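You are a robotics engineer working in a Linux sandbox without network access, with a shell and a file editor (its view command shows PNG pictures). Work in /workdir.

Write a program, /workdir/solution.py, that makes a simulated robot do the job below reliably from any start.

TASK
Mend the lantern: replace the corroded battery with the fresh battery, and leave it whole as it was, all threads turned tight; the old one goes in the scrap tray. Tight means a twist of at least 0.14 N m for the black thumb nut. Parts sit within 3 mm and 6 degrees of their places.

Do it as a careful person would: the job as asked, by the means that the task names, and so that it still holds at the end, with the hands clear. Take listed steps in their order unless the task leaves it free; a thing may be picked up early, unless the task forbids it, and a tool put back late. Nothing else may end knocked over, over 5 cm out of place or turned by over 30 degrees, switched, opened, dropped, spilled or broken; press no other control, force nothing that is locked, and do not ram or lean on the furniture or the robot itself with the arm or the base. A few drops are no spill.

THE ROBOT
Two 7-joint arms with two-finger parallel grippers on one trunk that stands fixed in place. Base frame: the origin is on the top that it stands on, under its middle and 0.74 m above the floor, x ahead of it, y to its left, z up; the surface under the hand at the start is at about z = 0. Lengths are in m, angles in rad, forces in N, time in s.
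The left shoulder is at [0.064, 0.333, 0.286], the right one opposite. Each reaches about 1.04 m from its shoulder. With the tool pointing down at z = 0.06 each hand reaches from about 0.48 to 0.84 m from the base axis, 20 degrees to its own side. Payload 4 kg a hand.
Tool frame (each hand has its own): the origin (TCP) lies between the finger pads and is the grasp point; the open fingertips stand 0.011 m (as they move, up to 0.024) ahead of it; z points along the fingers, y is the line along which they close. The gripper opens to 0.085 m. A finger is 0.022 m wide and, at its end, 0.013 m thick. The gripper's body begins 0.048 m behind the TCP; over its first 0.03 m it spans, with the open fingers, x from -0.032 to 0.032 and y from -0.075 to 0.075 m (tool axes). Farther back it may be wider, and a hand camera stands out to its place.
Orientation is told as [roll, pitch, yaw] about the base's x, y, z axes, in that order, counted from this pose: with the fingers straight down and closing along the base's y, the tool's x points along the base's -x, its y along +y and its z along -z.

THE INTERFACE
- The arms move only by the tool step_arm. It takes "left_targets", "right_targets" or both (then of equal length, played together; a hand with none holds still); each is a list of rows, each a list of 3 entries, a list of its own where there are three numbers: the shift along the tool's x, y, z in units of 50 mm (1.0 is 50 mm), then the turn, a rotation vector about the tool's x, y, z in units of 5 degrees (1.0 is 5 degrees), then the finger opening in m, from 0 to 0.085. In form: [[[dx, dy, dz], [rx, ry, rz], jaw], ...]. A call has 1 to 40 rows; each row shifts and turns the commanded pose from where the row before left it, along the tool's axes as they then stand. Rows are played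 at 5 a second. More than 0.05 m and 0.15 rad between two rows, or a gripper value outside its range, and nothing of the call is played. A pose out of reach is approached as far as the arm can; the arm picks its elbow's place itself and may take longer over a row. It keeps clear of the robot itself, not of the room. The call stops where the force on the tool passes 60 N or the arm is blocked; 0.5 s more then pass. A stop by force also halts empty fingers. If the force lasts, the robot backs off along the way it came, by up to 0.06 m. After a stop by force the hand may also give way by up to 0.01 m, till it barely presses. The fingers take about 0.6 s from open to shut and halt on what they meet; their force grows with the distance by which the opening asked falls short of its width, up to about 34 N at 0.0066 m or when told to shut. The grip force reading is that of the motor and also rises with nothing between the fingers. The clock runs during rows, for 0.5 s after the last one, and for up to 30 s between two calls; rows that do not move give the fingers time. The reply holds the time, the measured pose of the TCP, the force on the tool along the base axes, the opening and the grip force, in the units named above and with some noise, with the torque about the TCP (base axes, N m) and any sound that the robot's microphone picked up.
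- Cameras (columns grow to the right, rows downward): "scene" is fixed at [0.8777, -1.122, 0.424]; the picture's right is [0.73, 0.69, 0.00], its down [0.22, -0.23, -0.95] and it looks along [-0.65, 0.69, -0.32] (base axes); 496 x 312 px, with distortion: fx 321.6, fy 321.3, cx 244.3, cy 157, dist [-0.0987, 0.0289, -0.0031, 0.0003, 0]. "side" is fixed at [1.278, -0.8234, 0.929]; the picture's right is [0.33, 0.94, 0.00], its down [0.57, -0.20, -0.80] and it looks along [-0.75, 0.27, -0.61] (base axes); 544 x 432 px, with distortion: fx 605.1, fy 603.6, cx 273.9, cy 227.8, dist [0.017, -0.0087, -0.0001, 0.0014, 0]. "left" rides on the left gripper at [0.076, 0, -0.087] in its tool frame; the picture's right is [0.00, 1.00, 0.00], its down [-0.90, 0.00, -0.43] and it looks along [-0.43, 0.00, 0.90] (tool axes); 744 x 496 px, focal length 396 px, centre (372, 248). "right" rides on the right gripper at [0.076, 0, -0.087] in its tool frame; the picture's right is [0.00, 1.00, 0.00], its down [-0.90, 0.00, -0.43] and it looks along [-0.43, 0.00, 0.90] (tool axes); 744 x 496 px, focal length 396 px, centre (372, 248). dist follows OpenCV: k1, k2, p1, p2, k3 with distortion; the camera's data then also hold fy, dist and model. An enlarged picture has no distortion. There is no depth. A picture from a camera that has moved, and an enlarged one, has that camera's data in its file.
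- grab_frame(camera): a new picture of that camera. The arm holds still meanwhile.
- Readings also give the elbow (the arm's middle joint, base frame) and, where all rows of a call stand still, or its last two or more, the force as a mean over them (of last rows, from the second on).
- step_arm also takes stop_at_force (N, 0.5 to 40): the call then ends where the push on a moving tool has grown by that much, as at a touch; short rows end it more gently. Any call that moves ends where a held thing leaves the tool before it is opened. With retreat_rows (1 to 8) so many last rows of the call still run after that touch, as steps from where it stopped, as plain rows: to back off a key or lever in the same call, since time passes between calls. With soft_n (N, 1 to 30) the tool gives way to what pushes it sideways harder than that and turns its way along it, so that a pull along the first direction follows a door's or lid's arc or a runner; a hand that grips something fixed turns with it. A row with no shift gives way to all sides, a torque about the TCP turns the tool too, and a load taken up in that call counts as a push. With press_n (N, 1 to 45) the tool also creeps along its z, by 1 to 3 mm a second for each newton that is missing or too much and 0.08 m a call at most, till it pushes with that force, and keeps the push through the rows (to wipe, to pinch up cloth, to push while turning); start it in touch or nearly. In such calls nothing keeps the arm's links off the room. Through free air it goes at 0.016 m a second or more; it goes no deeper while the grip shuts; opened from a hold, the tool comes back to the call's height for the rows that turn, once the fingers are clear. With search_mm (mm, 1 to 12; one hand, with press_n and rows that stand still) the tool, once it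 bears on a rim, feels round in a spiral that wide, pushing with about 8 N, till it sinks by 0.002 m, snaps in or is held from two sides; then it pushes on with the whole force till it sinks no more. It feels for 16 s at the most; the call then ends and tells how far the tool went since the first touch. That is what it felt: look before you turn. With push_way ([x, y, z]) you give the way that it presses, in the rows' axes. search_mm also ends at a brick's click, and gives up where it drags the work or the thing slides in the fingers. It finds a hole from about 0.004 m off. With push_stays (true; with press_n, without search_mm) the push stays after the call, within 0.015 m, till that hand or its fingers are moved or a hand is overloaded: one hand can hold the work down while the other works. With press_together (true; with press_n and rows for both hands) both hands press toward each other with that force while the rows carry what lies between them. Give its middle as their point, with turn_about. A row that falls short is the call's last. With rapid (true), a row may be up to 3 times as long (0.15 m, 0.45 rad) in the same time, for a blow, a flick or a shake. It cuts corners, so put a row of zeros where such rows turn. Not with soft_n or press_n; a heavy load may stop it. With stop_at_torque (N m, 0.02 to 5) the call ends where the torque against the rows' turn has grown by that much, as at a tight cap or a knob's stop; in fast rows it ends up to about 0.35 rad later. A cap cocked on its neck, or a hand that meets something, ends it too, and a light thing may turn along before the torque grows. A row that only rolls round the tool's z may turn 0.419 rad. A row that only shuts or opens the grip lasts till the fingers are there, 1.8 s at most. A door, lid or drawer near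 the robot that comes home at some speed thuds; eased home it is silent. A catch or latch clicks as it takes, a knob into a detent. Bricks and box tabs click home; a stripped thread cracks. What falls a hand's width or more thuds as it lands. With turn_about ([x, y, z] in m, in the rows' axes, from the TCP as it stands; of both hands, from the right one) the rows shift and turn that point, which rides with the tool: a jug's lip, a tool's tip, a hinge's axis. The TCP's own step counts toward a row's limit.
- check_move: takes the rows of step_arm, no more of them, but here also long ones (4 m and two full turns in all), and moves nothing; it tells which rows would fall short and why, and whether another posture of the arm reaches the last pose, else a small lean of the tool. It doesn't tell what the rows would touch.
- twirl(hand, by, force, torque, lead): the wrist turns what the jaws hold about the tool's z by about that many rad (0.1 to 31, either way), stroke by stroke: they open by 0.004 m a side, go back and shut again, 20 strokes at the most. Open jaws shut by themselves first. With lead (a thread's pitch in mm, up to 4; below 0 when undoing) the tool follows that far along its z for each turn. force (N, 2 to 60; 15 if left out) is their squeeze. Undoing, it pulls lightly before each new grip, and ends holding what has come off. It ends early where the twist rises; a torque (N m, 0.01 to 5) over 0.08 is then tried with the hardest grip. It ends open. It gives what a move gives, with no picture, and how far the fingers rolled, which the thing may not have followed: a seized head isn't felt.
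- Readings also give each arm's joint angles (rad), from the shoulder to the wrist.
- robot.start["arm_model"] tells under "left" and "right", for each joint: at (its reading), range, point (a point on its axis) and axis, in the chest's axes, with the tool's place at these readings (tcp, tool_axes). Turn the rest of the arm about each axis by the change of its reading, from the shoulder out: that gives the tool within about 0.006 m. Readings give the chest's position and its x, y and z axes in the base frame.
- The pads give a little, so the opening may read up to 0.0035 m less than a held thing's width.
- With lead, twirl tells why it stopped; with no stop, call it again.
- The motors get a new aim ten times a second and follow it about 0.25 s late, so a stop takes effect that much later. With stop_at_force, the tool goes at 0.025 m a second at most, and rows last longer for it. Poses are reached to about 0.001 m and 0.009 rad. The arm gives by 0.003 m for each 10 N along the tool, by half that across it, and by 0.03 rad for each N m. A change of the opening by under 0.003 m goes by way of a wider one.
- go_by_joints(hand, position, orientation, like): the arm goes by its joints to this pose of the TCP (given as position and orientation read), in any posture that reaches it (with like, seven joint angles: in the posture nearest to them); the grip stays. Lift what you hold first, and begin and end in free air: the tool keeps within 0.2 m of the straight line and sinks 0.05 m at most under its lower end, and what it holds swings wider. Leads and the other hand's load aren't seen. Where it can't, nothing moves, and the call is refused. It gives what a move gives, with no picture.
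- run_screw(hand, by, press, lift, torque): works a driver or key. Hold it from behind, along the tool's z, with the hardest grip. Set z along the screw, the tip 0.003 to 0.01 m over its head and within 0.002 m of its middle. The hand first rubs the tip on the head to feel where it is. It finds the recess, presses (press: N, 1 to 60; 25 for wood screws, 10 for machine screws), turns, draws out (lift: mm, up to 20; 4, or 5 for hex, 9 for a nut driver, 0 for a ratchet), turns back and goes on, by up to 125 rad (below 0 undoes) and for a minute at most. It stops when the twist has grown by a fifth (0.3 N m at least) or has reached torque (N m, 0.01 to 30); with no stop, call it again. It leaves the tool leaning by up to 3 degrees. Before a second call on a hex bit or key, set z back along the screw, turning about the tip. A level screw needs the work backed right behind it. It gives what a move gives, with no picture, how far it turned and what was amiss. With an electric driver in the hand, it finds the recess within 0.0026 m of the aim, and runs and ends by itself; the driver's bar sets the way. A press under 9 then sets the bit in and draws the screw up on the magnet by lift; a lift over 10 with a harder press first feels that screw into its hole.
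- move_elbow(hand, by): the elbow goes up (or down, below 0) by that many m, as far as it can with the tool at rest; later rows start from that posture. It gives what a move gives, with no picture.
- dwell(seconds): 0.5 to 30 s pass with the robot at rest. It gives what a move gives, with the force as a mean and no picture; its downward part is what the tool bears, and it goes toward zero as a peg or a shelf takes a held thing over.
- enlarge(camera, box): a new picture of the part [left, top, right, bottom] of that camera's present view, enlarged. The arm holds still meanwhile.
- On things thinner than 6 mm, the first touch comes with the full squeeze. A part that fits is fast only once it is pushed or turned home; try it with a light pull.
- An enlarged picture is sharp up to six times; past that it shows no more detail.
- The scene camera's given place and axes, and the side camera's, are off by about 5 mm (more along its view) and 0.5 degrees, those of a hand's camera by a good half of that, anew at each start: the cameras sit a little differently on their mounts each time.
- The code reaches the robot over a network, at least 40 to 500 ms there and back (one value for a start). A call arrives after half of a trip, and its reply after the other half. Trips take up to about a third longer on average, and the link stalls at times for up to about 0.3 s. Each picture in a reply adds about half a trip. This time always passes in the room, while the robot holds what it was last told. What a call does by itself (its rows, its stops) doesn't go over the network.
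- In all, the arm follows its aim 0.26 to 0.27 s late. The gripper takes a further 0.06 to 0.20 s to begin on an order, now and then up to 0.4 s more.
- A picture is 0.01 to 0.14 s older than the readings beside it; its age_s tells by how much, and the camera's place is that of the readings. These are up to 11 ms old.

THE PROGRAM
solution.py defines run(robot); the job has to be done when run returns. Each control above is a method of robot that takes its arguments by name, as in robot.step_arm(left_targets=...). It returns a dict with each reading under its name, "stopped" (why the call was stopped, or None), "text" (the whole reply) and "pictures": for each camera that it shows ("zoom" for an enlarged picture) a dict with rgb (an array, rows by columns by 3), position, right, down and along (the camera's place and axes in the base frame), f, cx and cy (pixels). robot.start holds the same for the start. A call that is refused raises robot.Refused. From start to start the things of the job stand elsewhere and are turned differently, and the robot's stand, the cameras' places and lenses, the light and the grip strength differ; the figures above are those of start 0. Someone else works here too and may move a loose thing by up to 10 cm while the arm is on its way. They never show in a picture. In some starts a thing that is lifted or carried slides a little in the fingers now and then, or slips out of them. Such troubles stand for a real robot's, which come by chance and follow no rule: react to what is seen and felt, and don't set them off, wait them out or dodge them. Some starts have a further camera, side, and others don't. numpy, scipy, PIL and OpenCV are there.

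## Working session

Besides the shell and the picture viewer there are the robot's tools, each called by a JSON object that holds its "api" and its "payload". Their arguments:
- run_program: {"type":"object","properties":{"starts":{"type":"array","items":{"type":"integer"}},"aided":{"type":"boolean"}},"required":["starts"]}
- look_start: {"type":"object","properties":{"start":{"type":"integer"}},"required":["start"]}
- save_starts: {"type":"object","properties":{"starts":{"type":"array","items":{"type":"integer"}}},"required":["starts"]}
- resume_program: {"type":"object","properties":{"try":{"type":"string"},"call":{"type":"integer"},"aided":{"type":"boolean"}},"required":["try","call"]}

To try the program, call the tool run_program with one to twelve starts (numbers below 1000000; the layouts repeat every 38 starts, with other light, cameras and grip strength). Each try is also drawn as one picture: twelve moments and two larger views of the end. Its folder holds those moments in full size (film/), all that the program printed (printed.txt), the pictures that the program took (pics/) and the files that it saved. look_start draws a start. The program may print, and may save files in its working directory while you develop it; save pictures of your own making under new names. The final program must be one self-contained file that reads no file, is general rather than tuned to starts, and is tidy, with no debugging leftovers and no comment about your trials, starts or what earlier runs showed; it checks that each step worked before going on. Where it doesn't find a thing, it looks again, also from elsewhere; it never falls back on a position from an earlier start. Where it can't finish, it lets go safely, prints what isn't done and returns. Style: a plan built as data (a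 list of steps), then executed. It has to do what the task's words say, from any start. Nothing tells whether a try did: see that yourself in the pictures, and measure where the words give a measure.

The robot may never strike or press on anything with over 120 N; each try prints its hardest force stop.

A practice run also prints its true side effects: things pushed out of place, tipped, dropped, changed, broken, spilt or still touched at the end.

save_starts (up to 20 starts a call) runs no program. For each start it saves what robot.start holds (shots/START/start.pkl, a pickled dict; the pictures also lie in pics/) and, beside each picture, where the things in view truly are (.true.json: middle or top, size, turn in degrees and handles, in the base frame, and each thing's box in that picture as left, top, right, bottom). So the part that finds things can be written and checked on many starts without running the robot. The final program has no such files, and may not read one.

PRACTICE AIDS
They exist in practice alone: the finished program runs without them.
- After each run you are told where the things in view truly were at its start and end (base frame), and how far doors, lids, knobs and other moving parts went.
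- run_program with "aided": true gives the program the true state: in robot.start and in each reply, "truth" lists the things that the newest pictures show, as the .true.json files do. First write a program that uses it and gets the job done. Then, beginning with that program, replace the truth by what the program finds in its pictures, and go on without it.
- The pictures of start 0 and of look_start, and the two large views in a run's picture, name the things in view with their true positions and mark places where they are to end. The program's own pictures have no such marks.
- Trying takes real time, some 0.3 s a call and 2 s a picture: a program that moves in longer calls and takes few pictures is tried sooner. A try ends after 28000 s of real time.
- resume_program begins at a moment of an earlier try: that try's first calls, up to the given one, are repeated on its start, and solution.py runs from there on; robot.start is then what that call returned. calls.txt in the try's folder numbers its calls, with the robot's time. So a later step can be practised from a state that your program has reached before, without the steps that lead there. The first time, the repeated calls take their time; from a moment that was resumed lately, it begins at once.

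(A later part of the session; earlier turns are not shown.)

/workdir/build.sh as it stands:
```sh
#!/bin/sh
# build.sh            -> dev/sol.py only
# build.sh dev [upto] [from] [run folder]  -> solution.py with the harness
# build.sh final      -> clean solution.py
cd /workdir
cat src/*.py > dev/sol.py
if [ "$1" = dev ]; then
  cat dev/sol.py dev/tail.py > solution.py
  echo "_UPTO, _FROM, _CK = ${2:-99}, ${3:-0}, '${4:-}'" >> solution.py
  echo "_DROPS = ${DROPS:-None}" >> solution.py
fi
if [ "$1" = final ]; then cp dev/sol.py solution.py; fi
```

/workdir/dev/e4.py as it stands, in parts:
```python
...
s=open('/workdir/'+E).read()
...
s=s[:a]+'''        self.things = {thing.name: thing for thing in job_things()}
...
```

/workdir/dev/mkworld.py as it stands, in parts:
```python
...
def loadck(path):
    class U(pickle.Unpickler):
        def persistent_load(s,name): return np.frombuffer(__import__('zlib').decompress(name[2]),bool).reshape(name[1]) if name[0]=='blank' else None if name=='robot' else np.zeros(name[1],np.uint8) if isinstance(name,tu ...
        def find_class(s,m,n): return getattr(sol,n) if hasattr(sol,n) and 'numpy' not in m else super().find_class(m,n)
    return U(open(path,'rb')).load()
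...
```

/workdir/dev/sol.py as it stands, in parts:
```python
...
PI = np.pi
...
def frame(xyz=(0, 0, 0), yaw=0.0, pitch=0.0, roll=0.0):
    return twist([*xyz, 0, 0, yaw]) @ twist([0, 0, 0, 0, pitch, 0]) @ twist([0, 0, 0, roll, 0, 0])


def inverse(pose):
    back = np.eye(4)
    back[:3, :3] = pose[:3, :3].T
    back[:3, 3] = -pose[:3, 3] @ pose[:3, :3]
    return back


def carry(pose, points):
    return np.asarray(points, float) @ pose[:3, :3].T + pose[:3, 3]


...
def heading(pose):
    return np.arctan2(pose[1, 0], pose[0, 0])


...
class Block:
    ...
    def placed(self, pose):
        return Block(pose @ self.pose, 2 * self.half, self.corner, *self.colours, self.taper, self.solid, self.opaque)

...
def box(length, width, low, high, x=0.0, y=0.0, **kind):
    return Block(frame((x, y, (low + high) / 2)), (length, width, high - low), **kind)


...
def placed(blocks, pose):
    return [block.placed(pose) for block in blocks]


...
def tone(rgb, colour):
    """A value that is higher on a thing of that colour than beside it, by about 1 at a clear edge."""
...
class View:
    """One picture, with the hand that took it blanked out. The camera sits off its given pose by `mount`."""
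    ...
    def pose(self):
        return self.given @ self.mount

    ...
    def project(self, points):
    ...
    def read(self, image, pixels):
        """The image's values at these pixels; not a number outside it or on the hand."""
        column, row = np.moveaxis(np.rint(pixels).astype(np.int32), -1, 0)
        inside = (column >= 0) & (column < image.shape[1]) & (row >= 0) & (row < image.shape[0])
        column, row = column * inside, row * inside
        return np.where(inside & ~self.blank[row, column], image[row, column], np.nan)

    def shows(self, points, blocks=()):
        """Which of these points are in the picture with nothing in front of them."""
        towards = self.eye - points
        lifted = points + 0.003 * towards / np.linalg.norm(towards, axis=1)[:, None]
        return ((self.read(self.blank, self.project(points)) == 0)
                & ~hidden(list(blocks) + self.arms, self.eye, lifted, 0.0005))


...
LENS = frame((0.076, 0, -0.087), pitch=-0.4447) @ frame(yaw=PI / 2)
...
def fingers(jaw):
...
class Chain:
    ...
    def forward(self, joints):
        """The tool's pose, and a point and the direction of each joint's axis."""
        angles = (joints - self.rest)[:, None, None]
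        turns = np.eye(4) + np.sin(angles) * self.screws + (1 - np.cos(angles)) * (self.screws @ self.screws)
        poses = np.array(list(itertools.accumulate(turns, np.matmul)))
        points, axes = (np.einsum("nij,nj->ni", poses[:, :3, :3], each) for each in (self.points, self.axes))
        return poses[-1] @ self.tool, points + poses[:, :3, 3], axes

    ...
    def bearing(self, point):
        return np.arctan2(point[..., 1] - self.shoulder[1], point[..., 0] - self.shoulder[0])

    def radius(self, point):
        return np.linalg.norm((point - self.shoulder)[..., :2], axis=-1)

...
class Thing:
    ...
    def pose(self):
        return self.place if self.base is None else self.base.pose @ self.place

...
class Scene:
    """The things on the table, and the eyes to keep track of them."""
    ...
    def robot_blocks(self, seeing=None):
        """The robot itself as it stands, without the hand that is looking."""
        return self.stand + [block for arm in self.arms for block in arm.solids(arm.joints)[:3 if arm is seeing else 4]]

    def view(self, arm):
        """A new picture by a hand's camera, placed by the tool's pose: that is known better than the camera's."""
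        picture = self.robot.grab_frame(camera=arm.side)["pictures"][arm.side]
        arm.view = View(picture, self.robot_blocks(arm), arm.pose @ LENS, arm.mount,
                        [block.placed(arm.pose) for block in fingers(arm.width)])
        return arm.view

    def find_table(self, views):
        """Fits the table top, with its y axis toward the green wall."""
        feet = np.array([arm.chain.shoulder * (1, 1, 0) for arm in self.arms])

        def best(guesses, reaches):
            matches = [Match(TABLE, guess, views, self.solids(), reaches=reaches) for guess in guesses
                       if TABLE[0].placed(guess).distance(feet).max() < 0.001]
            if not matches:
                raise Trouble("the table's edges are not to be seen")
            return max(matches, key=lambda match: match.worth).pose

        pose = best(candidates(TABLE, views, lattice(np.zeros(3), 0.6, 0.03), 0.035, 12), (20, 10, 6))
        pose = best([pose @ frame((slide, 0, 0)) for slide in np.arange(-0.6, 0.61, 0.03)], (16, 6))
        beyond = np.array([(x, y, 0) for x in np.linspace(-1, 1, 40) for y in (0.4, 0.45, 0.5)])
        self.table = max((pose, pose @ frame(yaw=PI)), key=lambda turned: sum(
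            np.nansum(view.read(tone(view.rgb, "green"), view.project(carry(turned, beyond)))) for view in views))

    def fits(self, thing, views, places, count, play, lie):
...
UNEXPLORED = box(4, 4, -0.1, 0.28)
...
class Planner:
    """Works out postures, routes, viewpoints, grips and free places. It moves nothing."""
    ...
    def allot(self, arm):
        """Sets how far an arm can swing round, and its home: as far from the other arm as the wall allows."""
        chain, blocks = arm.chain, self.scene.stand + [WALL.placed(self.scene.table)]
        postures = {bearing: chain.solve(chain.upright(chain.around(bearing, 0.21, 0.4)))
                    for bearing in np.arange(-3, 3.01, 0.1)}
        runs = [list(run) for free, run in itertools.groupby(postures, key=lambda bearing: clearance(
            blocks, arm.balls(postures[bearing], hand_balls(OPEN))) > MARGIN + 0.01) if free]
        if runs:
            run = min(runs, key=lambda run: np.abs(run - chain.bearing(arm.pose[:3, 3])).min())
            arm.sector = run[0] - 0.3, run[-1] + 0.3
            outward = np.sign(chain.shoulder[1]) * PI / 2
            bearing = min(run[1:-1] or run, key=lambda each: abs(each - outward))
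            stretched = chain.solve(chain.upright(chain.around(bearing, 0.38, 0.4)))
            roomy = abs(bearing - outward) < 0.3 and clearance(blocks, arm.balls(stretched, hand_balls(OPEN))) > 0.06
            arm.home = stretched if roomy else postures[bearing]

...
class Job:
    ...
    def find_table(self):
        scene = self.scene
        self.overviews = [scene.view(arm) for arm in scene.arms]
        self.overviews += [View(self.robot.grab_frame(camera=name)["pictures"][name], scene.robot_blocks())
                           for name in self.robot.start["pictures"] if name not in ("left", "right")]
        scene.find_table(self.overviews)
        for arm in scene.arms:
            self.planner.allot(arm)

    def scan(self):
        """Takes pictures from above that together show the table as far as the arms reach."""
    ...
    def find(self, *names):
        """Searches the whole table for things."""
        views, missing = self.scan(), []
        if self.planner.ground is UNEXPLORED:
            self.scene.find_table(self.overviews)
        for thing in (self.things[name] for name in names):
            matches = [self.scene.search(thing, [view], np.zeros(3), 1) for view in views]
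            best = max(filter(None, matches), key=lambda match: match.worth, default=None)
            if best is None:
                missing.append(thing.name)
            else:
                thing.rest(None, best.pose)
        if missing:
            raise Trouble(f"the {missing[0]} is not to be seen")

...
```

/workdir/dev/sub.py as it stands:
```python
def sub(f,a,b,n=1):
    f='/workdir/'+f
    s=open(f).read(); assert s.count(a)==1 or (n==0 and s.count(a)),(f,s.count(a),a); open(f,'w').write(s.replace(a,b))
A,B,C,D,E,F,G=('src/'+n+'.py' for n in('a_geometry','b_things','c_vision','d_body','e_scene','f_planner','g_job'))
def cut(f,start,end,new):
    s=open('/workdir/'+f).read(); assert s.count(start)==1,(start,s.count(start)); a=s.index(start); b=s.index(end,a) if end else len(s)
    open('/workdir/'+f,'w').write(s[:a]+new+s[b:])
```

View /workdir/pics/t.png

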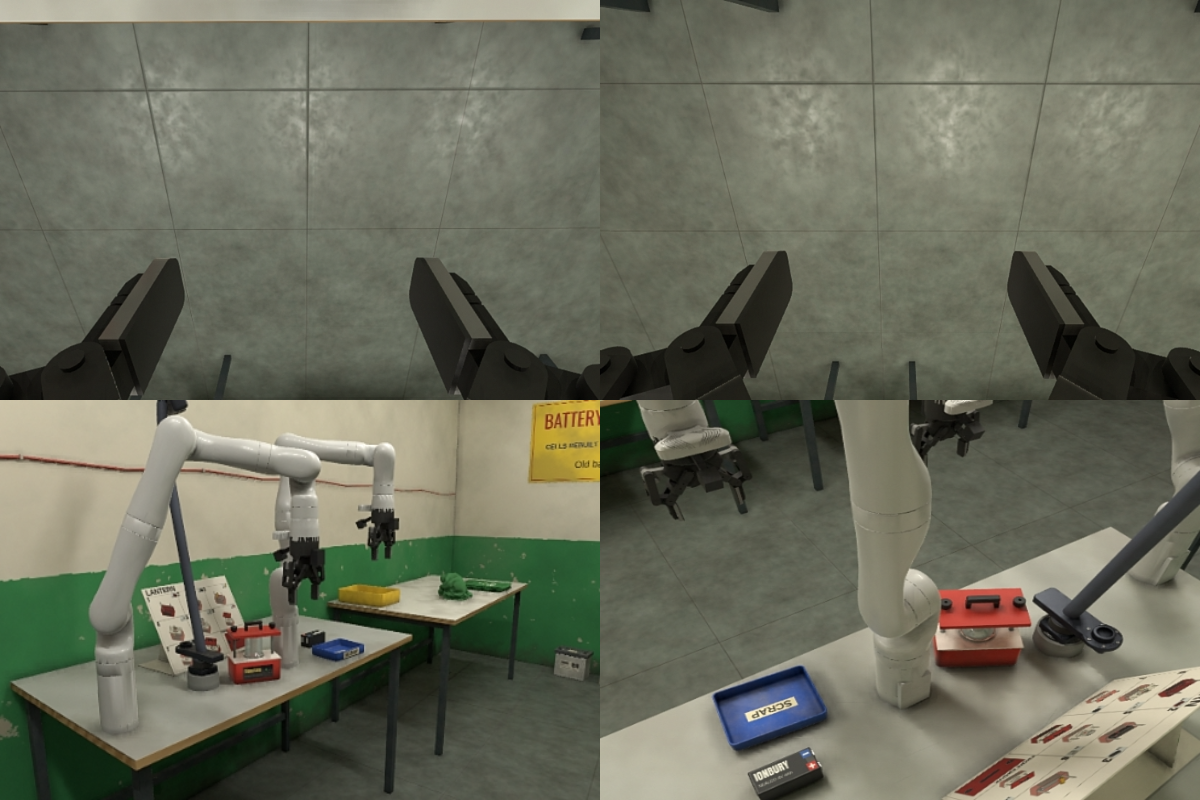

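```bash
cd /workdir; cat dev/rv.py | head -60; cat runs/035_start148/pics/003_scene.json; echo; cat runs/035_start148/pics/001_left.json; echo; ls -d runs/03[0-5]_* runs/02[6-9]_* | wc -l; for d in runs/02[6-9]_* runs/03[0-5]_*; do [ -f $d/pics/001_left.png ] && echo -n "$(basename $d) "; done
```

```text
"""Views from a run's folder."""
import sys,os
os.environ['OMP_NUM_THREADS']='1'; os.environ['OPENBLAS_NUM_THREADS']='1'
sys.path.insert(0,'/workdir/dev')
from vt import *
import json,glob,geo,time
from PIL import Image
def rundir(r,s): return '/workdir/runs/%03d_start%d'%(r,s)
def calls(d): return [json.loads(l) for l in open(d+'/log.jsonl')]
def pics(d):
    """list of (call record, picture dict, state) for each grab"""
    C=calls(d); F=sorted(f for f in glob.glob(d+'/pics/*.png') if not os.path.basename(f).startswith('000'))
    st=dict(geo.load(int(d.split('start')[1])%38)); out=[]; k=0
    for c in C:
        st.update(c['reply'])
        if c['call']=='grab_frame':
            p=json.load(open(F[k][:-3]+'json')); p={a:(np.array(b) if isinstance(b,list) else b) for a,b in p.items()}
            p['rgb']=np.array(Image.open(F[k]).convert('RGB')); k+=1
            out.append((c,p,dict(st)))
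    return out
def view(x,mount=np.eye(4)):
    c,p,st=x; cam=c['args']['camera']
    if cam not in('left','right'): return View(p)
    return View(p,(),toolpose(st,cam)@LENS,mount,[b.placed(toolpose(st,cam)) for b in fingers(st[cam+"_grip_width"])])
def true(x,name,k=0):
    t=[t for t in x[2]['truth'] if name in t['name'] and 'foot_top_z' in t]
    if len(t)<=k: return None
    t=t[k]; return frame((*t['centre'][:2],t['foot_top_z'][0]),np.radians(t['yaw']))
def anytrue(P,name):
    return next((true(x,name) for x in P if true(x,name) is not None),None)
{"position": [1.1056, -0.9065, 0.5053], "right": [0.7767, 0.6299, 0.0], "down": [0.1133, -0.1397, -0.9837], "along": [-0.6196, 0.764, -0.1799], "f": 386.9, "cx": 244.3, "cy": 157.0, "fy": 386.6, "dist": [-0.0987, 0.0289, -0.0031, 0.0003, 0], "model": "radial", "age_s": 0.119}
{"position": [0.2692, 0.4902, 0.4593], "right": [0.0003, 1.0, 0.0008], "down": [0.9035, -0.0006, 0.4287], "along": [0.4287, 0.0007, -0.9035], "f": 395.9, "cx": 372.0, "cy": 248.0, "age_s": 0.046}
120
028_start39 028_start40 028_start41 028_start42 028_start43 028_start44 028_start45 028_start46 028_start47 028_start48 028_start50 028_start76 029_start51 029_start53 029_start56 029_start59 029_start60 029_start61 029_start63 029_start64 029_start66 029_start71 029_start72 029_start73 030_start100 030_start101 030_start104 030_start106 030_start108 030_start109 030_start110 030_start64 030_start87 030_start95 030_start97 030_start99 031_start112 031_start113 031_start114 031_start115 031_start116 031_start117 031_start118 031_start119 031_start120 031_start121 031_start122 031_start123 032_start112 032_start113 032_start114 032_start115 032_start116 032_start117 032_start118 032_start119 032_start120 032_start121 032_start122 032_start123 033_start124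 033_start125 033_start126 033_start127 033_start128 033_start129 033_start130 033_start131 033_start132 033_start133 033_start134 033_start135 034_start136 034_start137 034_start138 034_start139 034_start140 034_start141 034_start142 034_start143 034_start144 034_start145 034_start146 034_start147 035_start148 035_start149 035_start150 035_start151 035_start152 035_start153 035_start154 035_start155 035_start156 035_start157 035_start158 035_start159 
```

```bash
cd /workdir; cat > dev/w1.py <<'EOF'
from ck import *
import pickle
W=pickle.load(open('world.pkl','rb'))
class R: pass
def load(f):
    p=json.load(open(f[:-3]+'json')); p={a:(np.array(b) if isinstance(b,list) else b) for a,b in p.items()}
    p['rgb']=np.array(Image.open(f).convert('RGB')); return p
rows=[]; seen=set()
for d in sorted(glob.glob('/workdir/runs/02[89]_*')+glob.glob('/workdir/runs/03[0-6]_*')):
    n=int(d.split('start')[1])
    if n in seen or not os.path.exists(d+'/pics/001_left.png'): continue
    seen.add(n)
    r=R(); r.start=geo.load(n%38); s=Scene(r); T=W[n%38]['table']
    views=[]
    for k,cam in enumerate(('left','right','scene','side')):
        f=d+'/pics/%03d_%s.png'%(k+1,cam)
        if not os.path.exists(f): continue
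        p=load(f)
        if k<2:
            v=View(p); v=View(p,(),None,None,[b.placed(v.given@inverse(LENS)) for b in fingers(0.085)])
        else: v=View(p,s.robot_blocks())
        views.append(v)
    beyond=np.array([(x,y,0) for x in np.linspace(-1,1,40) for y in (0.4,0.45,0.5)])
    wall=np.array([(x,0.39,z) for x in np.linspace(-0.7,0.7,30) for z in (-0.3,-0.15,0.02,0.06)])
    out=[]
    for turned in (T,T@frame(yaw=PI)):
        G=[tone(v.rgb,'green') for v in views]
        a=[np.nansum(v.read(g,v.project(carry(turned,beyond)))) for v,g in zip(views,G)]
        b=[np.nansum(v.read(g,v.project(carry(turned,beyond)))-0.3) for v,g in zip(views,G)]
        top=[box(1.4,0.74,-0.03,0).placed(T)]
        P=carry(turned,wall)
        c=[np.nansum((v.read(g,v.project(P))-0.5)[v.shows(P,top)]) for v,g in zip(views,G)]
        out.append((a,b,c))
    rows.append((n,out))
    (a0,b0,c0),(a1,b1,c1)=out
    print(n,n%38,len(views),'old %4.0f %4.0f | minus %4.0f %4.0f | wall %4.0f %4.0f'%(sum(a0),sum(a1),sum(b0),sum(b1),sum(c0),sum(c1)),np.round(c0),np.round(c1),flush=True)
pickle.dump(rows,open('/tmp/rows.pkl','wb'))
EOF
cd dev; timeout 500 python w1.py > /tmp/w1.txt; python - <<'EOF'
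import pickle,numpy as np
R=pickle.load(open('/tmp/rows.pkl','rb')); print(len(R))
for k,name in enumerate(('old','minus','wall')):
    m=sorted((round(sum(o[0][k])-sum(o[1][k])),n,n%38) for n,o in R); print(name,m[:9])
EOF
grep -E "^(148|110|72) " /tmp/w1.txt
```

```text
72 34 4 old   84   13 | minus   46  -65 | wall   21  -96 [ 0.  0. 12.  8.] [  0. -34. -48. -14.]
110 34 4 old   72   50 | minus   18  -26 | wall    7 -108 [0. 0. 5. 2.] [-36.   0. -42. -30.]Traceback (most recent call last):
  File "/workdir/dev/w1.py", line 13, in <module>
    r=R(); r.start=geo.load(n%38); s=Scene(r); T=W[n%38]['table']
                                                 ~^^^^^^
KeyError: 16
Traceback (most recent call last):
  File "<stdin>", line 2, in <module>
FileNotFoundError: [Errno 2] No such file or directory: '/tmp/rows.pkl'
```

```bash
cd /workdir/dev; python - <<'EOF'
from ck import *
import pickle
W=pickle.load(open('world.pkl','rb')); print(sorted(W))
T={n:w['table'] for n,w in W.items()}
for d in sorted(glob.glob('/workdir/runs/02[89]_*')+glob.glob('/workdir/runs/03[0-3]_*')):
    n=int(d.split('start')[1])%38
    if n not in T and os.path.exists(d+'/ck02.pkl'): T[n]=loadck(d+'/ck02.pkl').scene.table
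print(sorted(set(range(38))-set(T))); pickle.dump(T,open('tables.pkl','wb'))
EOF
sed -i "s/W=pickle.load(open('world.pkl','rb'))/W=pickle.load(open('tables.pkl','rb'))/; s/T=W\[n%38\]\['table'\]/T=W[n%38]/; s/if n in seen or/if n in seen or n%38 not in W or/" w1.py; timeout 500 python w1.py > /tmp/w1.txt; python - <<'EOF'
import pickle,numpy as np
R=pickle.load(open('/tmp/rows.pkl','rb')); print(len(R))
for k,name in enumerate(('old','minus','wall')):
    m=sorted((round(sum(o[0][k])-sum(o[1][k])),n,n%38) for n,o in R); print(name,m[:9])
EOF
grep -E "^(148|110|72) " /tmp/w1.txt
```

```text
[0, 1, 2, 3, 4, 5, 6, 7, 8, 9, 10, 11, 12, 13, 14, 15, 17, 18, 19, 20, 21, 22, 23, 24, 25, 26, 27, 28, 29, 30, 31, 32, 33, 34, 35, 36, 37]
[]
83
old [(-4, 148, 34), (19, 71, 33), (22, 61, 23), (22, 110, 34), (25, 100, 24), (26, 140, 26), (27, 125, 11), (30, 108, 32), (32, 128, 14)]
minus [(18, 154, 2), (38, 126, 12), (44, 110, 34), (52, 148, 34), (54, 117, 3), (60, 41, 3), (60, 108, 32), (63, 71, 33), (67, 146, 32)]
wall [(7, 156, 4), (18, 154, 2), (26, 126, 12), (46, 40, 2), (46, 76, 0), (50, 122, 8), (54, 149, 35), (58, 50, 12), (59, 128, 14)]
72 34 4 old   84   13 | minus   46  -65 | wall   21  -96 [ 0.  0. 12.  8.] [  0. -34. -48. -14.]
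110 34 4 old   72   50 | minus   18  -26 | wall    7 -108 [0. 0. 5. 2.] [-36.   0. -42. -30.]
148 34 4 old   49   53 | minus   18  -33 | wall    6 -127 [0. 0. 6. 0.] [-38. -22. -46. -21.]
```

```bash
cd /workdir/dev; grep -E "^(154|126|156|71|61|100|140|117) " /tmp/w1.txt; python - <<'EOF'
import pickle,numpy as np
R=pickle.load(open('/tmp/rows.pkl','rb'))
for c in (0.1,0.15,0.2,0.25,0.3):
    m=sorted((round((sum(o[0][0])-sum(o[1][0]))*(1-c/0.3)+c/0.3*(sum(o[0][1])-sum(o[1][1]))),n) for n,o in R); print(c,m[:7])
# without the side camera
for c in (0,0.1,0.15,0.2,0.25,0.3):
    m=sorted((round((sum(o[0][0][:3])-sum(o[1][0][:3]))*(1-c/0.3)+c/0.3*(sum(o[0][1][:3])-sum(o[1][1][:3]))),n) for n,o in R); print('no side',c,m[:7])
m=sorted((round(sum(o[0][2][:3])-sum(o[1][2][:3])),n) for n,o in R); print('no side wall',m[:7])
EOF
```

```text
61 23 4 old   23    0 | minus  -13  -81 | wall  -24 -110 [  0.   0. -12. -12.] [-36. -18. -22. -34.]
71 33 4 old   20    0 | minus  -17  -79 | wall  -14 -116 [  0.   0. -13.  -1.] [-40. -25. -22. -28.]
100 24 4 old   26    1 | minus    7  -76 | wall   -6 -112 [ 0.  0. -6.  0.] [-34. -28. -27. -24.]
117 3 4 old   87   11 | minus   26  -28 | wall   -7  -73 [ -3.  12.  -7. -10.] [-10.   0. -36. -26.]
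126 12 4 old   50    0 | minus   -8  -45 | wall  -17  -44 [-12.  -1.  -5.   0.] [  0.  -6. -15. -23.]
140 26 4 old   26    0 | minus   -1  -83 | wall    1 -116 [0. 0. 1. 0.] [-28. -28. -40. -19.]
154 2 4 old   43    0 | minus  -11  -29 | wall  -13  -31 [-10.   1.   0.  -4.] [  0.  -7. -17.  -8.]
156 4 4 old   86    0 | minus   30  -57 | wall  -20  -28 [ -9.   0.   0. -12.] [  0. -10.   0. -18.]
0.1 [(15, 148), (30, 110), (34, 71), (35, 154), (37, 61), (40, 108), (41, 125)]
0.15 [(24, 148), (31, 154), (33, 110), (41, 71), (44, 126), (45, 61), (45, 108)]
0.2 [(27, 154), (33, 148), (37, 110), (42, 126), (48, 71), (50, 108), (52, 61)]
0.25 [(22, 154), (40, 126), (41, 110), (42, 148), (55, 108), (56, 41), (56, 71)]
0.3 [(18, 154), (38, 126), (44, 110), (52, 148), (54, 117), (60, 41), (60, 108)]
no side 0 [(-15, 109), (-7, 110), (-4, 148), (-1, 133), (8, 125), (15, 71), (18, 154)]
no side 0.1 [(-4, 109), (0, 110), (6, 148), (10, 133), (15, 154), (17, 125), (21, 126)]
no side 0.15 [(1, 109), (4, 110), (10, 148), (13, 154), (15, 133), (19, 126), (22, 125)]
no side 0.2 [(7, 109), (7, 110), (12, 154), (15, 148), (17, 126), (21, 133), (27, 125)]
no side 0.25 [(10, 154), (11, 110), (12, 109), (15, 126), (20, 148), (26, 133), (32, 125)]
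no side 0.3 [(9, 154), (12, 126), (14, 110), (18, 109), (25, 148), (32, 115), (32, 133)]
no side wall [(1, 156), (3, 126), (15, 154), (22, 40), (23, 122), (35, 115), (36, 42)]
```

```bash
cd /workdir; awk '{print $3}' /tmp/w1.txt | sort | uniq -c; awk '$3==3{printf "%s(%s) ", $1,$2}' /tmp/w1.txt; echo; grep -n "def candidates" -A40 src/c_vision.py | head -70
```

```text
     83 4

221:def candidates(blocks, views, places, grain, count=5):
222-    """The poses, level at some of these places, in which the model's main outline matches the views best."""
223-    block = main_block(blocks)
224-    span = 2 * PI if block.pose[2, 2] < 0.9 else PI
225-    turns = 1 if block.round and not block.lying else int(span * np.hypot(*block.half[:2]) / grain) + 1
226-    images = [cv2.blur(tone(view.rgb, block.colour), (3, 3)) for view in views]
227-
228-    def score(yaw, spots, points):
229-        turned, total = block.placed(frame(yaw=yaw)), np.zeros(len(spots))
230-        for view, image in zip(views, images):
231-            edge, outward, _ = outline(turned, turned.local(view.eye - spots), points)
232-            inside, outside = (view.read(image, view.project(carry(turned.pose, edge + side * grain * outward)
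233-                                                             + spots[:, None])) for side in (-0.8, 0.8))
234-            total += contrast(inside, outside, block.colour).mean(1)
235-        return total
236-
237-    found = []
238-    for yaw in np.arange(turns) * span / turns:
239-        spots = places[np.argsort(-score(yaw, places, 12 if block.lying else 10))[:max(60, len(places) // 30)]]
240-        found += zip(-score(yaw, spots, 48), spots.tolist(), [yaw] * len(spots))
241-    poses = []
242-    for _, spot, yaw in sorted(found)[:1500]:
243-        if len(poses) < count and all(np.linalg.norm(pose[:3, 3] - spot) > 2.5 * grain
244-                                      or abs(np.sin(heading(pose) - yaw)) > 0.4 for pose in poses):
245-            poses.append(frame(spot, yaw))
246-    return poses
247-
248-
249-def lattice(middle, reach, spacing):
250-    line = np.arange(-reach, reach + 1e-6, spacing)
251-    return np.array([(x, y, 0) for x in line for y in line]) + middle
```

```bash
cd /workdir/dev; python - <<'EOF'
from sub import *
sub(E,'''        self.table = max((pose, pose @ frame(yaw=PI)), key=lambda turned: sum(
            np.nansum(view.read(tone(view.rgb, "green"), view.project(carry(turned, beyond)))) for view in views))
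''','''        self.table = max((pose, pose @ frame(yaw=PI)), key=lambda turned: sum(np.nansum(
            view.read(tone(view.rgb, "green") - 0.25, view.project(carry(turned, beyond)))) for view in views))
''')
sub(F,'''            run = min(runs, key=lambda run: np.abs(run - chain.bearing(arm.pose[:3, 3])).min())
''','''            run = min(runs, key=lambda run: np.abs(run - chain.bearing(chain.forward(arm.home)[0][:3, 3])).min())
''')
sub(G,'''        scene.find_table(self.overviews)
        for arm in scene.arms:
            self.planner.allot(arm)

    def scan(self):''','''        self.fit_table()

    def fit_table(self):
        self.scene.find_table(self.overviews)
        for arm in self.scene.arms:
            self.planner.allot(arm)

    def scan(self):''')
sub(G,'''        if self.planner.ground is UNEXPLORED:
            self.scene.find_table(self.overviews)
''','''        if self.planner.ground is UNEXPLORED:
            self.fit_table()
''')
EOF
cd ..; ./build.sh; cat > dev/w2.py <<'EOF'
from ck import *
import pickle
from multiprocessing import Pool
cv2.setNumThreads(1)
W=pickle.load(open('tables.pkl','rb'))
class R: pass
def load(f):
    p=json.load(open(f[:-3]+'json')); p={a:(np.array(b) if isinstance(b,list) else b) for a,b in p.items()}
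    p['rgb']=np.array(Image.open(f).convert('RGB')); return p
def one(d):
    n=int(d.split('start')[1])
    r=R(); r.start=geo.load(n%38); s=Scene(r); T=W[n%38]
    views=[]
    for k,cam in enumerate(('left','right','scene','side')[:int(sys.argv[1])]):
        p=load(d+'/pics/%03d_%s.png'%(k+1,cam))
        if k<2:
            v=View(p); v=View(p,s.robot_blocks(s.arms[k]),None,None,[b.placed(v.given@inverse(LENS)) for b in fingers(0.085)])
        else: v=View(p,s.robot_blocks())
        views.append(v)
    try: s.find_table(views)
    except Trouble as e: print(n,n%38,'TROUBLE',e,flush=True); return
    e=inverse(T)@s.table
    print(n,n%38,'%.3f %.3f %.1f'%(e[0,3],e[1,3],np.degrees(heading(e))),flush=True)
ds={}
for d in sorted(glob.glob('/workdir/runs/02[89]_*')+glob.glob('/workdir/runs/03[0-6]_*')):
    if os.path.exists(d+'/pics/001_left.png'): ds[int(d.split('start')[1])]=d
with Pool(2) as p: p.map(one,list(ds.values()),1)
EOF
cd dev; time timeout 570 python w2.py 3 > /tmp/w2.txt; wc -l /tmp/w2.txt; awk '{if ($3=="TROUBLE" || $3*$3>0.03^2 || $4*$4>0.015^2 || $5*$5>2.25) print}' /tmp/w2.txt
```

```text
83 /tmp/w2.txt
61 23 -0.038 -0.004 -0.6
66 28 -0.031 0.006 0.3
110 34 0.008 -0.014 179.9
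87 11 -0.020 -0.029 0.1
99 23 0.031 -0.006 0.2
125 11 -0.045 -0.007 0.2
130 16 -0.035 0.017 -1.1
133 19 0.065 0.002 0.3
134 20 0.031 0.009 -0.3
real	2m46.893s
user	5m23.289s
sys	0m2.225s
```

```bash
cd /workdir/dev; python - <<'EOF'
from ck import *
import pickle
W=pickle.load(open('tables.pkl','rb'))
for n in range(38):
    st=geo.load(n); Ti=inverse(W[n])
    print(n,' '.join('%s %s'%(c,np.round(carry(Ti,st['pictures'][c]['position']),2)) for c in ('scene','side','left','right')))
EOF
```

```text
0 scene [ 0.97 -0.26  0.42] side [1.04 0.24 0.93] left [-0.2   0.08  0.44] right [ 0.22 -0.27  0.45]
1 scene [ 1.04 -0.91  0.73] side [ 0.03 -0.51  1.1 ] left [-0.19  0.08  0.41] right [ 0.08 -0.16  0.41]
2 scene [-0.69 -0.24  0.41] side [0.65 0.27 0.82] left [-0.11  0.24  0.42] right [ 0.12 -0.22  0.46]
3 scene [-0.73 -0.32  0.46] side [-1.47 -1.05  1.34] left [-0.03 -0.23  0.51] right [0.24 0.12 0.42]
4 scene [-0.49 -0.18  0.82] side [0.67 0.02 0.86] left [-0.12  0.25  0.44] right [ 0.09 -0.24  0.49]
5 scene [ 0.59 -0.78  0.4 ] side [1.33 0.05 1.2 ] left [-0.08  0.2   0.39] right [ 0.14 -0.16  0.48]
6 scene [-0.72 -0.24  0.56] side [0.21 0.2  1.42] left [-0.09  0.07  0.45] right [ 0.31 -0.22  0.42]
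7 scene [ 0.73 -0.63  0.49] side [0.69 0.23 0.73] left [-0.15  0.15  0.47] right [ 0.12 -0.27  0.44]
8 scene [ 0.98 -0.21  0.41] side [0.61 0.16 0.89] left [-0.06  0.16  0.47] right [ 0.24 -0.22  0.43]
9 scene [ 0.96 -0.38  0.5 ] side [ 0.91 -0.62  1.07] left [-0.03  0.13  0.49] right [ 0.13 -0.23  0.5 ]
10 scene [ 1.01 -0.4   0.35] side [ 1.01 -0.66  0.98] left [-0.15  0.17  0.48] right [ 0.13 -0.17  0.47]
11 scene [-0.49 -0.84  0.36] side [ 0.76 -0.63  0.72] left [ 0.22 -0.26  0.49] right [-0.07 -0.32  0.41]
12 scene [-0.86 -0.44  0.67] side [ 0.65 -0.94  0.9 ] left [0.1  0.23 0.41] right [ 0.32 -0.18  0.49]
13 scene [0.77 0.22 0.58] side [ 0.78 -1.05  1.35] left [-0.17  0.18  0.49] right [ 0.11 -0.25  0.42]
14 scene [ 0.61 -0.92  0.48] side [-0.74 -0.19  0.69] left [ 0.18 -0.5   0.39] right [-0.32 -0.43  0.42]
15 scene [ 0.8  -0.63  0.48] side [ 0.74 -0.81  1.05] left [-0.15  0.16  0.47] right [ 0.11 -0.23  0.47]
16 scene [ 1.01 -0.3   0.44] side [-0.36  0.17  0.96] left [-0.    0.23  0.39] right [ 0.17 -0.18  0.48]
17 scene [ 0.83 -0.36  0.35] side [ 1.16 -0.43  1.3 ] left [-0.2   0.08  0.49] right [ 0.12 -0.22  0.46]
18 scene [ 0.82 -0.6   0.44] side [-1.12 -0.8   1.04] left [-0.08  0.2   0.42] right [ 0.22 -0.29  0.42]
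19 scene [-1.11 -0.47  0.48] side [-0.92  0.19  0.89] left [ 0.29 -0.35  0.48] right [-0.19 -0.33  0.43]
20 scene [ 1.04 -0.08  0.51] side [-0.37 -1.37  1.15] left [-0.15  0.1   0.47] right [0.28 0.12 0.43]
21 scene [ 1.13 -1.34  0.51] side [ 0.88 -0.59  1.03] left [0.03 0.17 0.48] right [ 0.24 -0.19  0.52]
22 scene [ 1.11 -0.76  0.66] side [-0.64  0.02  0.68] left [-0.06  0.17  0.49] right [ 0.21 -0.26  0.47]
23 scene [ 0.92 -0.52  0.59] side [-0.97 -0.43  0.97] left [ 0.21 -0.5   0.41] right [-0.27 -0.37  0.42]
24 scene [-1.1  -0.99  0.81] side [-0.44 -0.56  0.7 ] left [ 0.34 -0.37  0.43] right [-0.09 -0.32  0.42]
25 scene [-0.61 -1.    0.45] side [-0.53 -1.27  1.07] left [0.11 0.07 0.48] right [ 0.4  -0.17  0.49]
26 scene [-0.62 -0.54  0.54] side [-1.   -1.02  1.04] left [ 0.23 -0.29  0.51] right [-0.14 -0.33  0.39]
27 scene [-1.02 -1.15  0.63] side [0.69 0.24 0.8 ] left [-0.08  0.19  0.48] right [ 0.21 -0.26  0.5 ]
28 scene [ 1.05 -0.75  0.64] side [ 0.8  -0.5   1.13] left [-0.05  0.15  0.48] right [ 0.17 -0.18  0.49]
29 scene [ 0.87 -0.6   0.37] side [ 1.16 -0.29  0.91] left [-0.04  0.15  0.5 ] right [ 0.23 -0.26  0.44]
30 scene [-0.95 -0.48  0.52] side [ 1.19 -0.89  1.16] left [0.11 0.2  0.39] right [ 0.31 -0.24  0.41]
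31 scene [-0.97 -0.61  0.62] side [ 0.87 -0.12  0.75] left [0.13 0.19 0.41] right [ 0.24 -0.2   0.51]
32 scene [ 0.78 -0.59  0.48] side [0.75 0.   0.67] left [ 0.16 -0.41  0.47] right [-0.26 -0.36  0.47]
33 scene [-0.8  -0.27  0.49] side [ 0.77 -0.54  0.68] left [ 0.16 -0.42  0.47] right [-0.29 -0.37  0.45]
34 scene [-1.36 -1.01  0.55] side [-0.97 -1.14  1.15] left [ 0.17 -0.47  0.43] right [-0.24 -0.43  0.43]
35 scene [-0.64 -0.52  0.49] side [0.49 0.26 0.96] left [-0.01  0.24  0.39] right [ 0.24 -0.17  0.46]
36 scene [ 0.94 -0.95  0.39] side [ 0.8  -0.63  1.07] left [0.01 0.22 0.39] right [ 0.3  -0.15  0.42]
37 scene [ 0.94 -0.49  0.59] side [ 0.86 -0.46  1.25] left [-0.15  0.17  0.5 ] right [ 0.13 -0.15  0.41]
```

```bash
cd /workdir/dev; python - <<'EOF'
from sub import *
sub(E,'''        self.table = max((pose, pose @ frame(yaw=PI)), key=lambda turned: sum(np.nansum(
            view.read(tone(view.rgb, "green") - 0.25, view.project(carry(turned, beyond)))) for view in views))
''','''
        def walled(turned):
            """How green it is beyond the far edge. A camera behind that would see nothing of the table."""
            return sum(np.nansum(view.read(tone(view.rgb, "green") - 0.25, view.project(carry(turned, beyond))))
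                       - 100 * (carry(inverse(turned), view.eye)[1] > 0.45) for view in views)

        self.table = max((pose, pose @ frame(yaw=PI)), key=walled)
''')
EOF
cd ..; ./build.sh; cd dev; python - <<'EOF'
from ck import *
import pickle
W=pickle.load(open('tables.pkl','rb')); Y={'scene':[], 'side':[]}
for d in sorted(glob.glob('/workdir/runs/0*_start*')):
    n=int(d.split('start')[1])
    for c in Y:
        f=d+'/pics/000_%s.json'%c
        if os.path.exists(f): Y[c].append((round(carry(inverse(W[n%38]),json.load(open(f))['position'])[1],2),n))
for c in Y: print(c,len(set(Y[c])),[(float(a),b) for a,b in sorted(set(Y[c]))[::-1][:8]])
EOF
time timeout 570 python w2.py 3 > /tmp/w2.txt; wc -l /tmp/w2.txt; awk '{if ($3=="TROUBLE" || $3*$3>0.05^2 || $4*$4>0.015^2 || $5*$5>2.25) print}' /tmp/w2.txt
```

```text
scene 83 [(0.26, 73), (0.16, 141), (0.16, 127), (0.15, 154), (0.02, 42), (-0.03, 134), (-0.03, 40), (-0.08, 126)]
side 83 [(0.25, 148), (0.24, 142), (0.24, 140), (0.24, 112), (0.23, 123), (0.23, 101), (0.23, 100), (0.22, 44)]
83 /tmp/w2.txt
87 11 -0.020 -0.029 0.1
130 16 -0.035 0.017 -1.1
133 19 0.065 0.002 0.3
real	2m31.786s
user	4m54.621s
sys	0m2.004s
```

```bash
cd /workdir/dev; time timeout 570 python w2.py 4 > /tmp/w4.txt; wc -l /tmp/w4.txt; awk '{if ($3=="TROUBLE" || $3*$3>0.05^2 || $4*$4>0.015^2 || $5*$5>2.25) print}' /tmp/w4.txt
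```

```text
83 /tmp/w4.txt
39 1 -0.021 0.020 0.4
43 5 0.055 0.007 0.6
45 7 -0.002 0.016 -0.9
71 33 0.059 -0.004 0.2
72 34 -0.032 0.019 1.3
123 9 -0.493 0.008 -0.4
132 18 0.003 -0.017 0.8
144 30 0.088 0.007 0.7
real	3m32.604s
user	6m53.234s
sys	0m2.653s
```

```bash
cd /workdir/dev; cat > w3.py <<'EOF'
from ck import *
import pickle
W=pickle.load(open('tables.pkl','rb'))
class R: pass
rng=np.random.default_rng(1)
for n in range(38):
    r=R(); r.start=geo.load(n); s=Scene(r); P=Planner(s); out=[]
    for k in range(3):
        s.table=W[n]@frame((0,(0.02,-0.02,0)[k],0),rng.normal(0,0.01)*(k<2))
        for a in s.arms: P.allot(a)
        out.append(' '.join('%s[%.1f %.1f h%.1f r%.2f]'%(a.side[0],*a.sector,a.chain.bearing(a.chain.forward(a.home)[0][:3,3]),a.chain.radius(a.chain.forward(a.home)[0][:3,3])) for a in s.arms))
    s2=Scene(r); s2.table=W[n]; P2=Planner(s2)
    for a in s2.arms: P2.allot(a)
    same=all(np.allclose(a.sector,b.sector) and np.allclose(a.home,b.home) for a,b in zip(s.arms,s2.arms))
    print(n,same,' | '.join(out) if len(set(out))>1 else out[0])
EOF
python w3.py
```

```text
0 True l[-3.3 -0.1 h-0.5 r0.21] r[-3.3 3.3 h-1.6 r0.38] | l[-1.8 -0.3 h-0.7 r0.21] r[-3.3 3.3 h-1.6 r0.38] | l[-3.3 -0.2 h-0.6 r0.21] r[-3.3 3.3 h-1.6 r0.38]
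1 True l[-3.3 -0.1 h-0.5 r0.21] r[-3.3 3.3 h-1.6 r0.38] | l[-1.7 -0.4 h-0.8 r0.21] r[-3.3 3.3 h-1.6 r0.38] | l[-2.2 -0.2 h-0.6 r0.21] r[-3.3 3.3 h-1.6 r0.38]
2 True l[-3.3 -0.1 h-0.5 r0.21] r[-3.3 3.3 h-1.6 r0.38] | l[-1.9 -0.3 h-0.7 r0.21] r[-3.3 3.3 h-1.6 r0.38] | l[-3.3 -0.2 h-0.6 r0.21] r[-3.3 3.3 h-1.6 r0.38]
3 True l[-3.3 3.3 h1.6 r0.38] r[0.1 3.3 h0.5 r0.21] | l[-3.3 3.3 h1.6 r0.38] r[0.3 2.0 h0.7 r0.21] | l[-3.3 3.3 h1.6 r0.38] r[0.2 3.3 h0.6 r0.21]
4 True l[-3.3 -0.1 h-0.5 r0.21] r[-3.3 3.3 h-1.6 r0.38] | l[-1.9 -0.3 h-0.7 r0.21] r[-3.3 3.3 h-1.6 r0.38] | l[-2.4 -0.2 h-0.6 r0.21] r[-3.3 3.3 h-1.6 r0.38]
5 True l[-3.3 -0.1 h-0.5 r0.21] r[-3.3 3.3 h-1.6 r0.38] | l[-1.9 -0.3 h-0.7 r0.21] r[-3.3 3.3 h-1.6 r0.38] | l[-2.4 -0.2 h-0.6 r0.21] r[-3.3 3.3 h-1.6 r0.38]
6 True l[-3.3 -0.1 h-0.5 r0.21] r[-3.3 3.3 h-1.6 r0.38] | l[-1.9 -0.3 h-0.7 r0.21] r[-3.3 3.3 h-1.6 r0.38] | l[-2.3 -0.2 h-0.6 r0.21] r[-3.3 3.3 h-1.6 r0.38]
7 True l[-3.3 -0.1 h-0.5 r0.21] r[-3.3 3.3 h-1.6 r0.38] | l[-1.8 -0.3 h-0.7 r0.21] r[-3.3 3.3 h-1.6 r0.38] | l[-3.3 -0.2 h-0.6 r0.21] r[-3.3 3.3 h-1.6 r0.38]
8 True l[-3.3 0.0 h-0.4 r0.21] r[-3.3 3.3 h-1.6 r0.38] | l[-2.3 -0.2 h-0.6 r0.21] r[-3.3 3.3 h-1.6 r0.38] | l[-3.3 -0.2 h-0.6 r0.21] r[-3.3 3.3 h-1.6 r0.38]
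9 True l[-3.3 -0.1 h-0.5 r0.21] r[-3.3 3.3 h-1.6 r0.38] | l[-1.9 -0.3 h-0.7 r0.21] r[-3.3 3.3 h-1.6 r0.38] | l[-3.3 -0.2 h-0.6 r0.21] r[-3.3 3.3 h-1.6 r0.38]
10 True l[-3.3 -0.2 h-0.6 r0.21] r[-3.3 3.3 h-1.6 r0.38] | l[-2.0 -0.3 h-0.7 r0.21] r[-3.3 3.3 h-1.6 r0.38] | l[-2.3 -0.2 h-0.6 r0.21] r[-3.3 3.3 h-1.6 r0.38]
11 True l[-3.3 3.3 h1.6 r0.38] r[-3.3 3.3 h-1.6 r0.38]
12 True l[-3.3 -0.1 h-0.5 r0.21] r[-3.3 3.3 h-1.6 r0.38] | l[-2.1 -0.3 h-0.7 r0.21] r[-3.3 3.3 h-1.6 r0.38] | l[-3.3 -0.2 h-0.6 r0.21] r[-3.3 3.3 h-1.6 r0.38]
13 True l[-3.3 -0.1 h-0.5 r0.21] r[-3.3 3.3 h-1.6 r0.38] | l[-2.1 -0.3 h-0.7 r0.21] r[-3.3 3.3 h-1.6 r0.38] | l[-3.3 -0.2 h-0.6 r0.21] r[-3.3 3.3 h-1.6 r0.38]
14 True l[-3.3 3.3 h1.6 r0.38] r[-3.3 3.3 h-1.6 r0.38]
15 True l[-3.3 -0.1 h-0.5 r0.21] r[-3.3 3.3 h-1.6 r0.38] | l[-2.0 -0.3 h-0.7 r0.21] r[-3.3 3.3 h-1.6 r0.38] | l[-3.3 -0.2 h-0.6 r0.21] r[-3.3 3.3 h-1.6 r0.38]
16 True l[-3.3 -0.2 h-0.6 r0.21] r[-3.3 3.3 h-1.6 r0.38] | l[-1.6 -0.4 h-0.8 r0.21] r[-3.3 3.3 h-1.6 r0.38] | l[-2.0 -0.3 h-0.7 r0.21] r[-3.3 3.3 h-1.6 r0.38]
17 True l[-3.3 -0.1 h-0.5 r0.21] r[-3.3 3.3 h-1.6 r0.38] | l[-1.7 -0.3 h-0.7 r0.21] r[-3.3 3.3 h-1.6 r0.38] | l[-2.2 -0.2 h-0.6 r0.21] r[-3.3 3.3 h-1.6 r0.38]
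18 True l[-3.3 -0.1 h-0.5 r0.21] r[-3.3 3.3 h-1.6 r0.38] | l[-2.0 -0.3 h-0.7 r0.21] r[-3.3 3.3 h-1.6 r0.38] | l[-2.5 -0.2 h-0.6 r0.21] r[-3.3 3.3 h-1.6 r0.38]
19 True l[-3.3 3.3 h1.6 r0.38] r[-3.3 3.3 h-1.6 r0.38]
20 True l[-3.3 3.3 h1.6 r0.38] r[-3.3 3.3 h-1.6 r0.38]
21 True l[-3.3 -0.1 h-0.5 r0.21] r[-3.3 3.3 h-1.6 r0.38] | l[-1.9 -0.3 h-0.7 r0.21] r[-3.3 3.3 h-1.6 r0.38] | l[-3.3 -0.2 h-0.6 r0.21] r[-3.3 3.3 h-1.6 r0.38]
22 True l[-3.3 -0.1 h-0.5 r0.21] r[-3.3 3.3 h-1.6 r0.38] | l[-1.9 -0.3 h-0.7 r0.21] r[-3.3 3.3 h-1.6 r0.38] | l[-3.3 -0.2 h-0.6 r0.21] r[-3.3 3.3 h-1.6 r0.38]
23 True l[-3.3 3.3 h1.6 r0.38] r[-3.3 3.3 h-1.6 r0.38]
24 True l[-3.3 3.3 h1.6 r0.38] r[-3.3 3.3 h-1.6 r0.38]
25 True l[-3.3 -0.1 h-0.5 r0.21] r[-3.3 3.3 h-1.6 r0.38] | l[-2.0 -0.3 h-0.7 r0.21] r[-3.3 3.3 h-1.6 r0.38] | l[-3.3 -0.2 h-0.6 r0.21] r[-3.3 3.3 h-1.6 r0.38]
26 True l[-3.3 3.3 h1.6 r0.38] r[-3.3 3.3 h-1.6 r0.38]
27 True l[-3.3 -0.1 h-0.5 r0.21] r[-3.3 3.3 h-1.6 r0.38] | l[-2.2 -0.3 h-0.7 r0.21] r[-3.3 3.3 h-1.6 r0.38] | l[-3.3 -0.2 h-0.6 r0.21] r[-3.3 3.3 h-1.6 r0.38]
28 True l[-3.3 -0.1 h-0.5 r0.21] r[-3.3 3.3 h-1.6 r0.38] | l[-1.9 -0.3 h-0.7 r0.21] r[-3.3 3.3 h-1.6 r0.38] | l[-3.3 -0.2 h-0.6 r0.21] r[-3.3 3.3 h-1.6 r0.38]
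29 True l[-3.3 -0.1 h-0.5 r0.21] r[-3.3 3.3 h-1.6 r0.38] | l[-1.8 -0.3 h-0.7 r0.21] r[-3.3 3.3 h-1.6 r0.38] | l[-2.2 -0.2 h-0.6 r0.21] r[-3.3 3.3 h-1.6 r0.38]
30 True l[-3.3 -0.1 h-0.5 r0.21] r[-3.3 3.3 h-1.6 r0.38] | l[-1.9 -0.3 h-0.7 r0.21] r[-3.3 3.3 h-1.6 r0.38] | l[-2.5 -0.2 h-0.6 r0.21] r[-3.3 3.3 h-1.6 r0.38]
31 True l[-3.3 -0.1 h-0.5 r0.21] r[-3.3 3.3 h-1.6 r0.38] | l[-1.9 -0.3 h-0.7 r0.21] r[-3.3 3.3 h-1.6 r0.38] | l[-3.3 -0.2 h-0.6 r0.21] r[-3.3 3.3 h-1.6 r0.38]
32 True l[-3.3 3.3 h1.6 r0.38] r[-3.3 3.3 h-1.6 r0.38]
33 True l[-3.3 3.3 h1.6 r0.38] r[-3.3 3.3 h-1.6 r0.38]
34 True l[-3.3 3.3 h1.6 r0.38] r[-3.3 3.3 h-1.6 r0.38]
35 True l[-3.3 -0.1 h-0.5 r0.21] r[-3.3 3.3 h-1.6 r0.38] | l[-2.0 -0.3 h-0.7 r0.21] r[-3.3 3.3 h-1.6 r0.38] | l[-2.3 -0.2 h-0.6 r0.21] r[-3.3 3.3 h-1.6 r0.38]
36 True l[-3.3 -0.1 h-0.5 r0.21] r[-3.3 3.3 h-1.6 r0.38] | l[-1.9 -0.3 h-0.7 r0.21] r[-3.3 3.3 h-1.6 r0.38] | l[-2.3 -0.2 h-0.6 r0.21] r[-3.3 3.3 h-1.6 r0.38]
37 True l[-3.3 -0.1 h-0.5 r0.21] r[-3.3 3.3 h-1.6 r0.38] | l[-1.9 -0.3 h-0.7 r0.21] r[-3.3 3.3 h-1.6 r0.38] | l[-2.3 -0.2 h-0.6 r0.21] r[-3.3 3.3 h-1.6 r0.38]
```

```bash
cd /workdir; ./build.sh final; awk 'length>120' solution.py; python -m pyflakes solution.py 2>/dev/null; python -c "import ast;ast.parse(open('solution.py').read())"; mkdir -p dev/src_e17; cp src/*.py dev/src_e17/; diff <(cat dev/src_e16/*.py) solution.py; wc -l solution.py
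```

```text
921,922c921,927
<         self.table = max((pose, pose @ frame(yaw=PI)), key=lambda turned: sum(
<             np.nansum(view.read(tone(view.rgb, "green"), view.project(carry(turned, beyond)))) for view in views))
---
> 
>         def walled(turned):
>             """How green it is beyond the far edge. A camera behind that would see nothing of the table."""
>             return sum(np.nansum(view.read(tone(view.rgb, "green") - 0.25, view.project(carry(turned, beyond))))
>                        - 100 * (carry(inverse(turned), view.eye)[1] > 0.45) for view in views)
> 
>         self.table = max((pose, pose @ frame(yaw=PI)), key=walled)
1215c1220
<             run = min(runs, key=lambda run: np.abs(run - chain.bearing(arm.pose[:3, 3])).min())
---
>             run = min(runs, key=lambda run: np.abs(run - chain.bearing(chain.forward(arm.home)[0][:3, 3])).min())
1478,1479c1483,1487
<         scene.find_table(self.overviews)
<         for arm in scene.arms:
---
>         self.fit_table()
> 
>     def fit_table(self):
>         self.scene.find_table(self.overviews)
>         for arm in self.scene.arms:
1506c1514
<             self.scene.find_table(self.overviews)
---
>             self.fit_table()
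2054 solution.py
```

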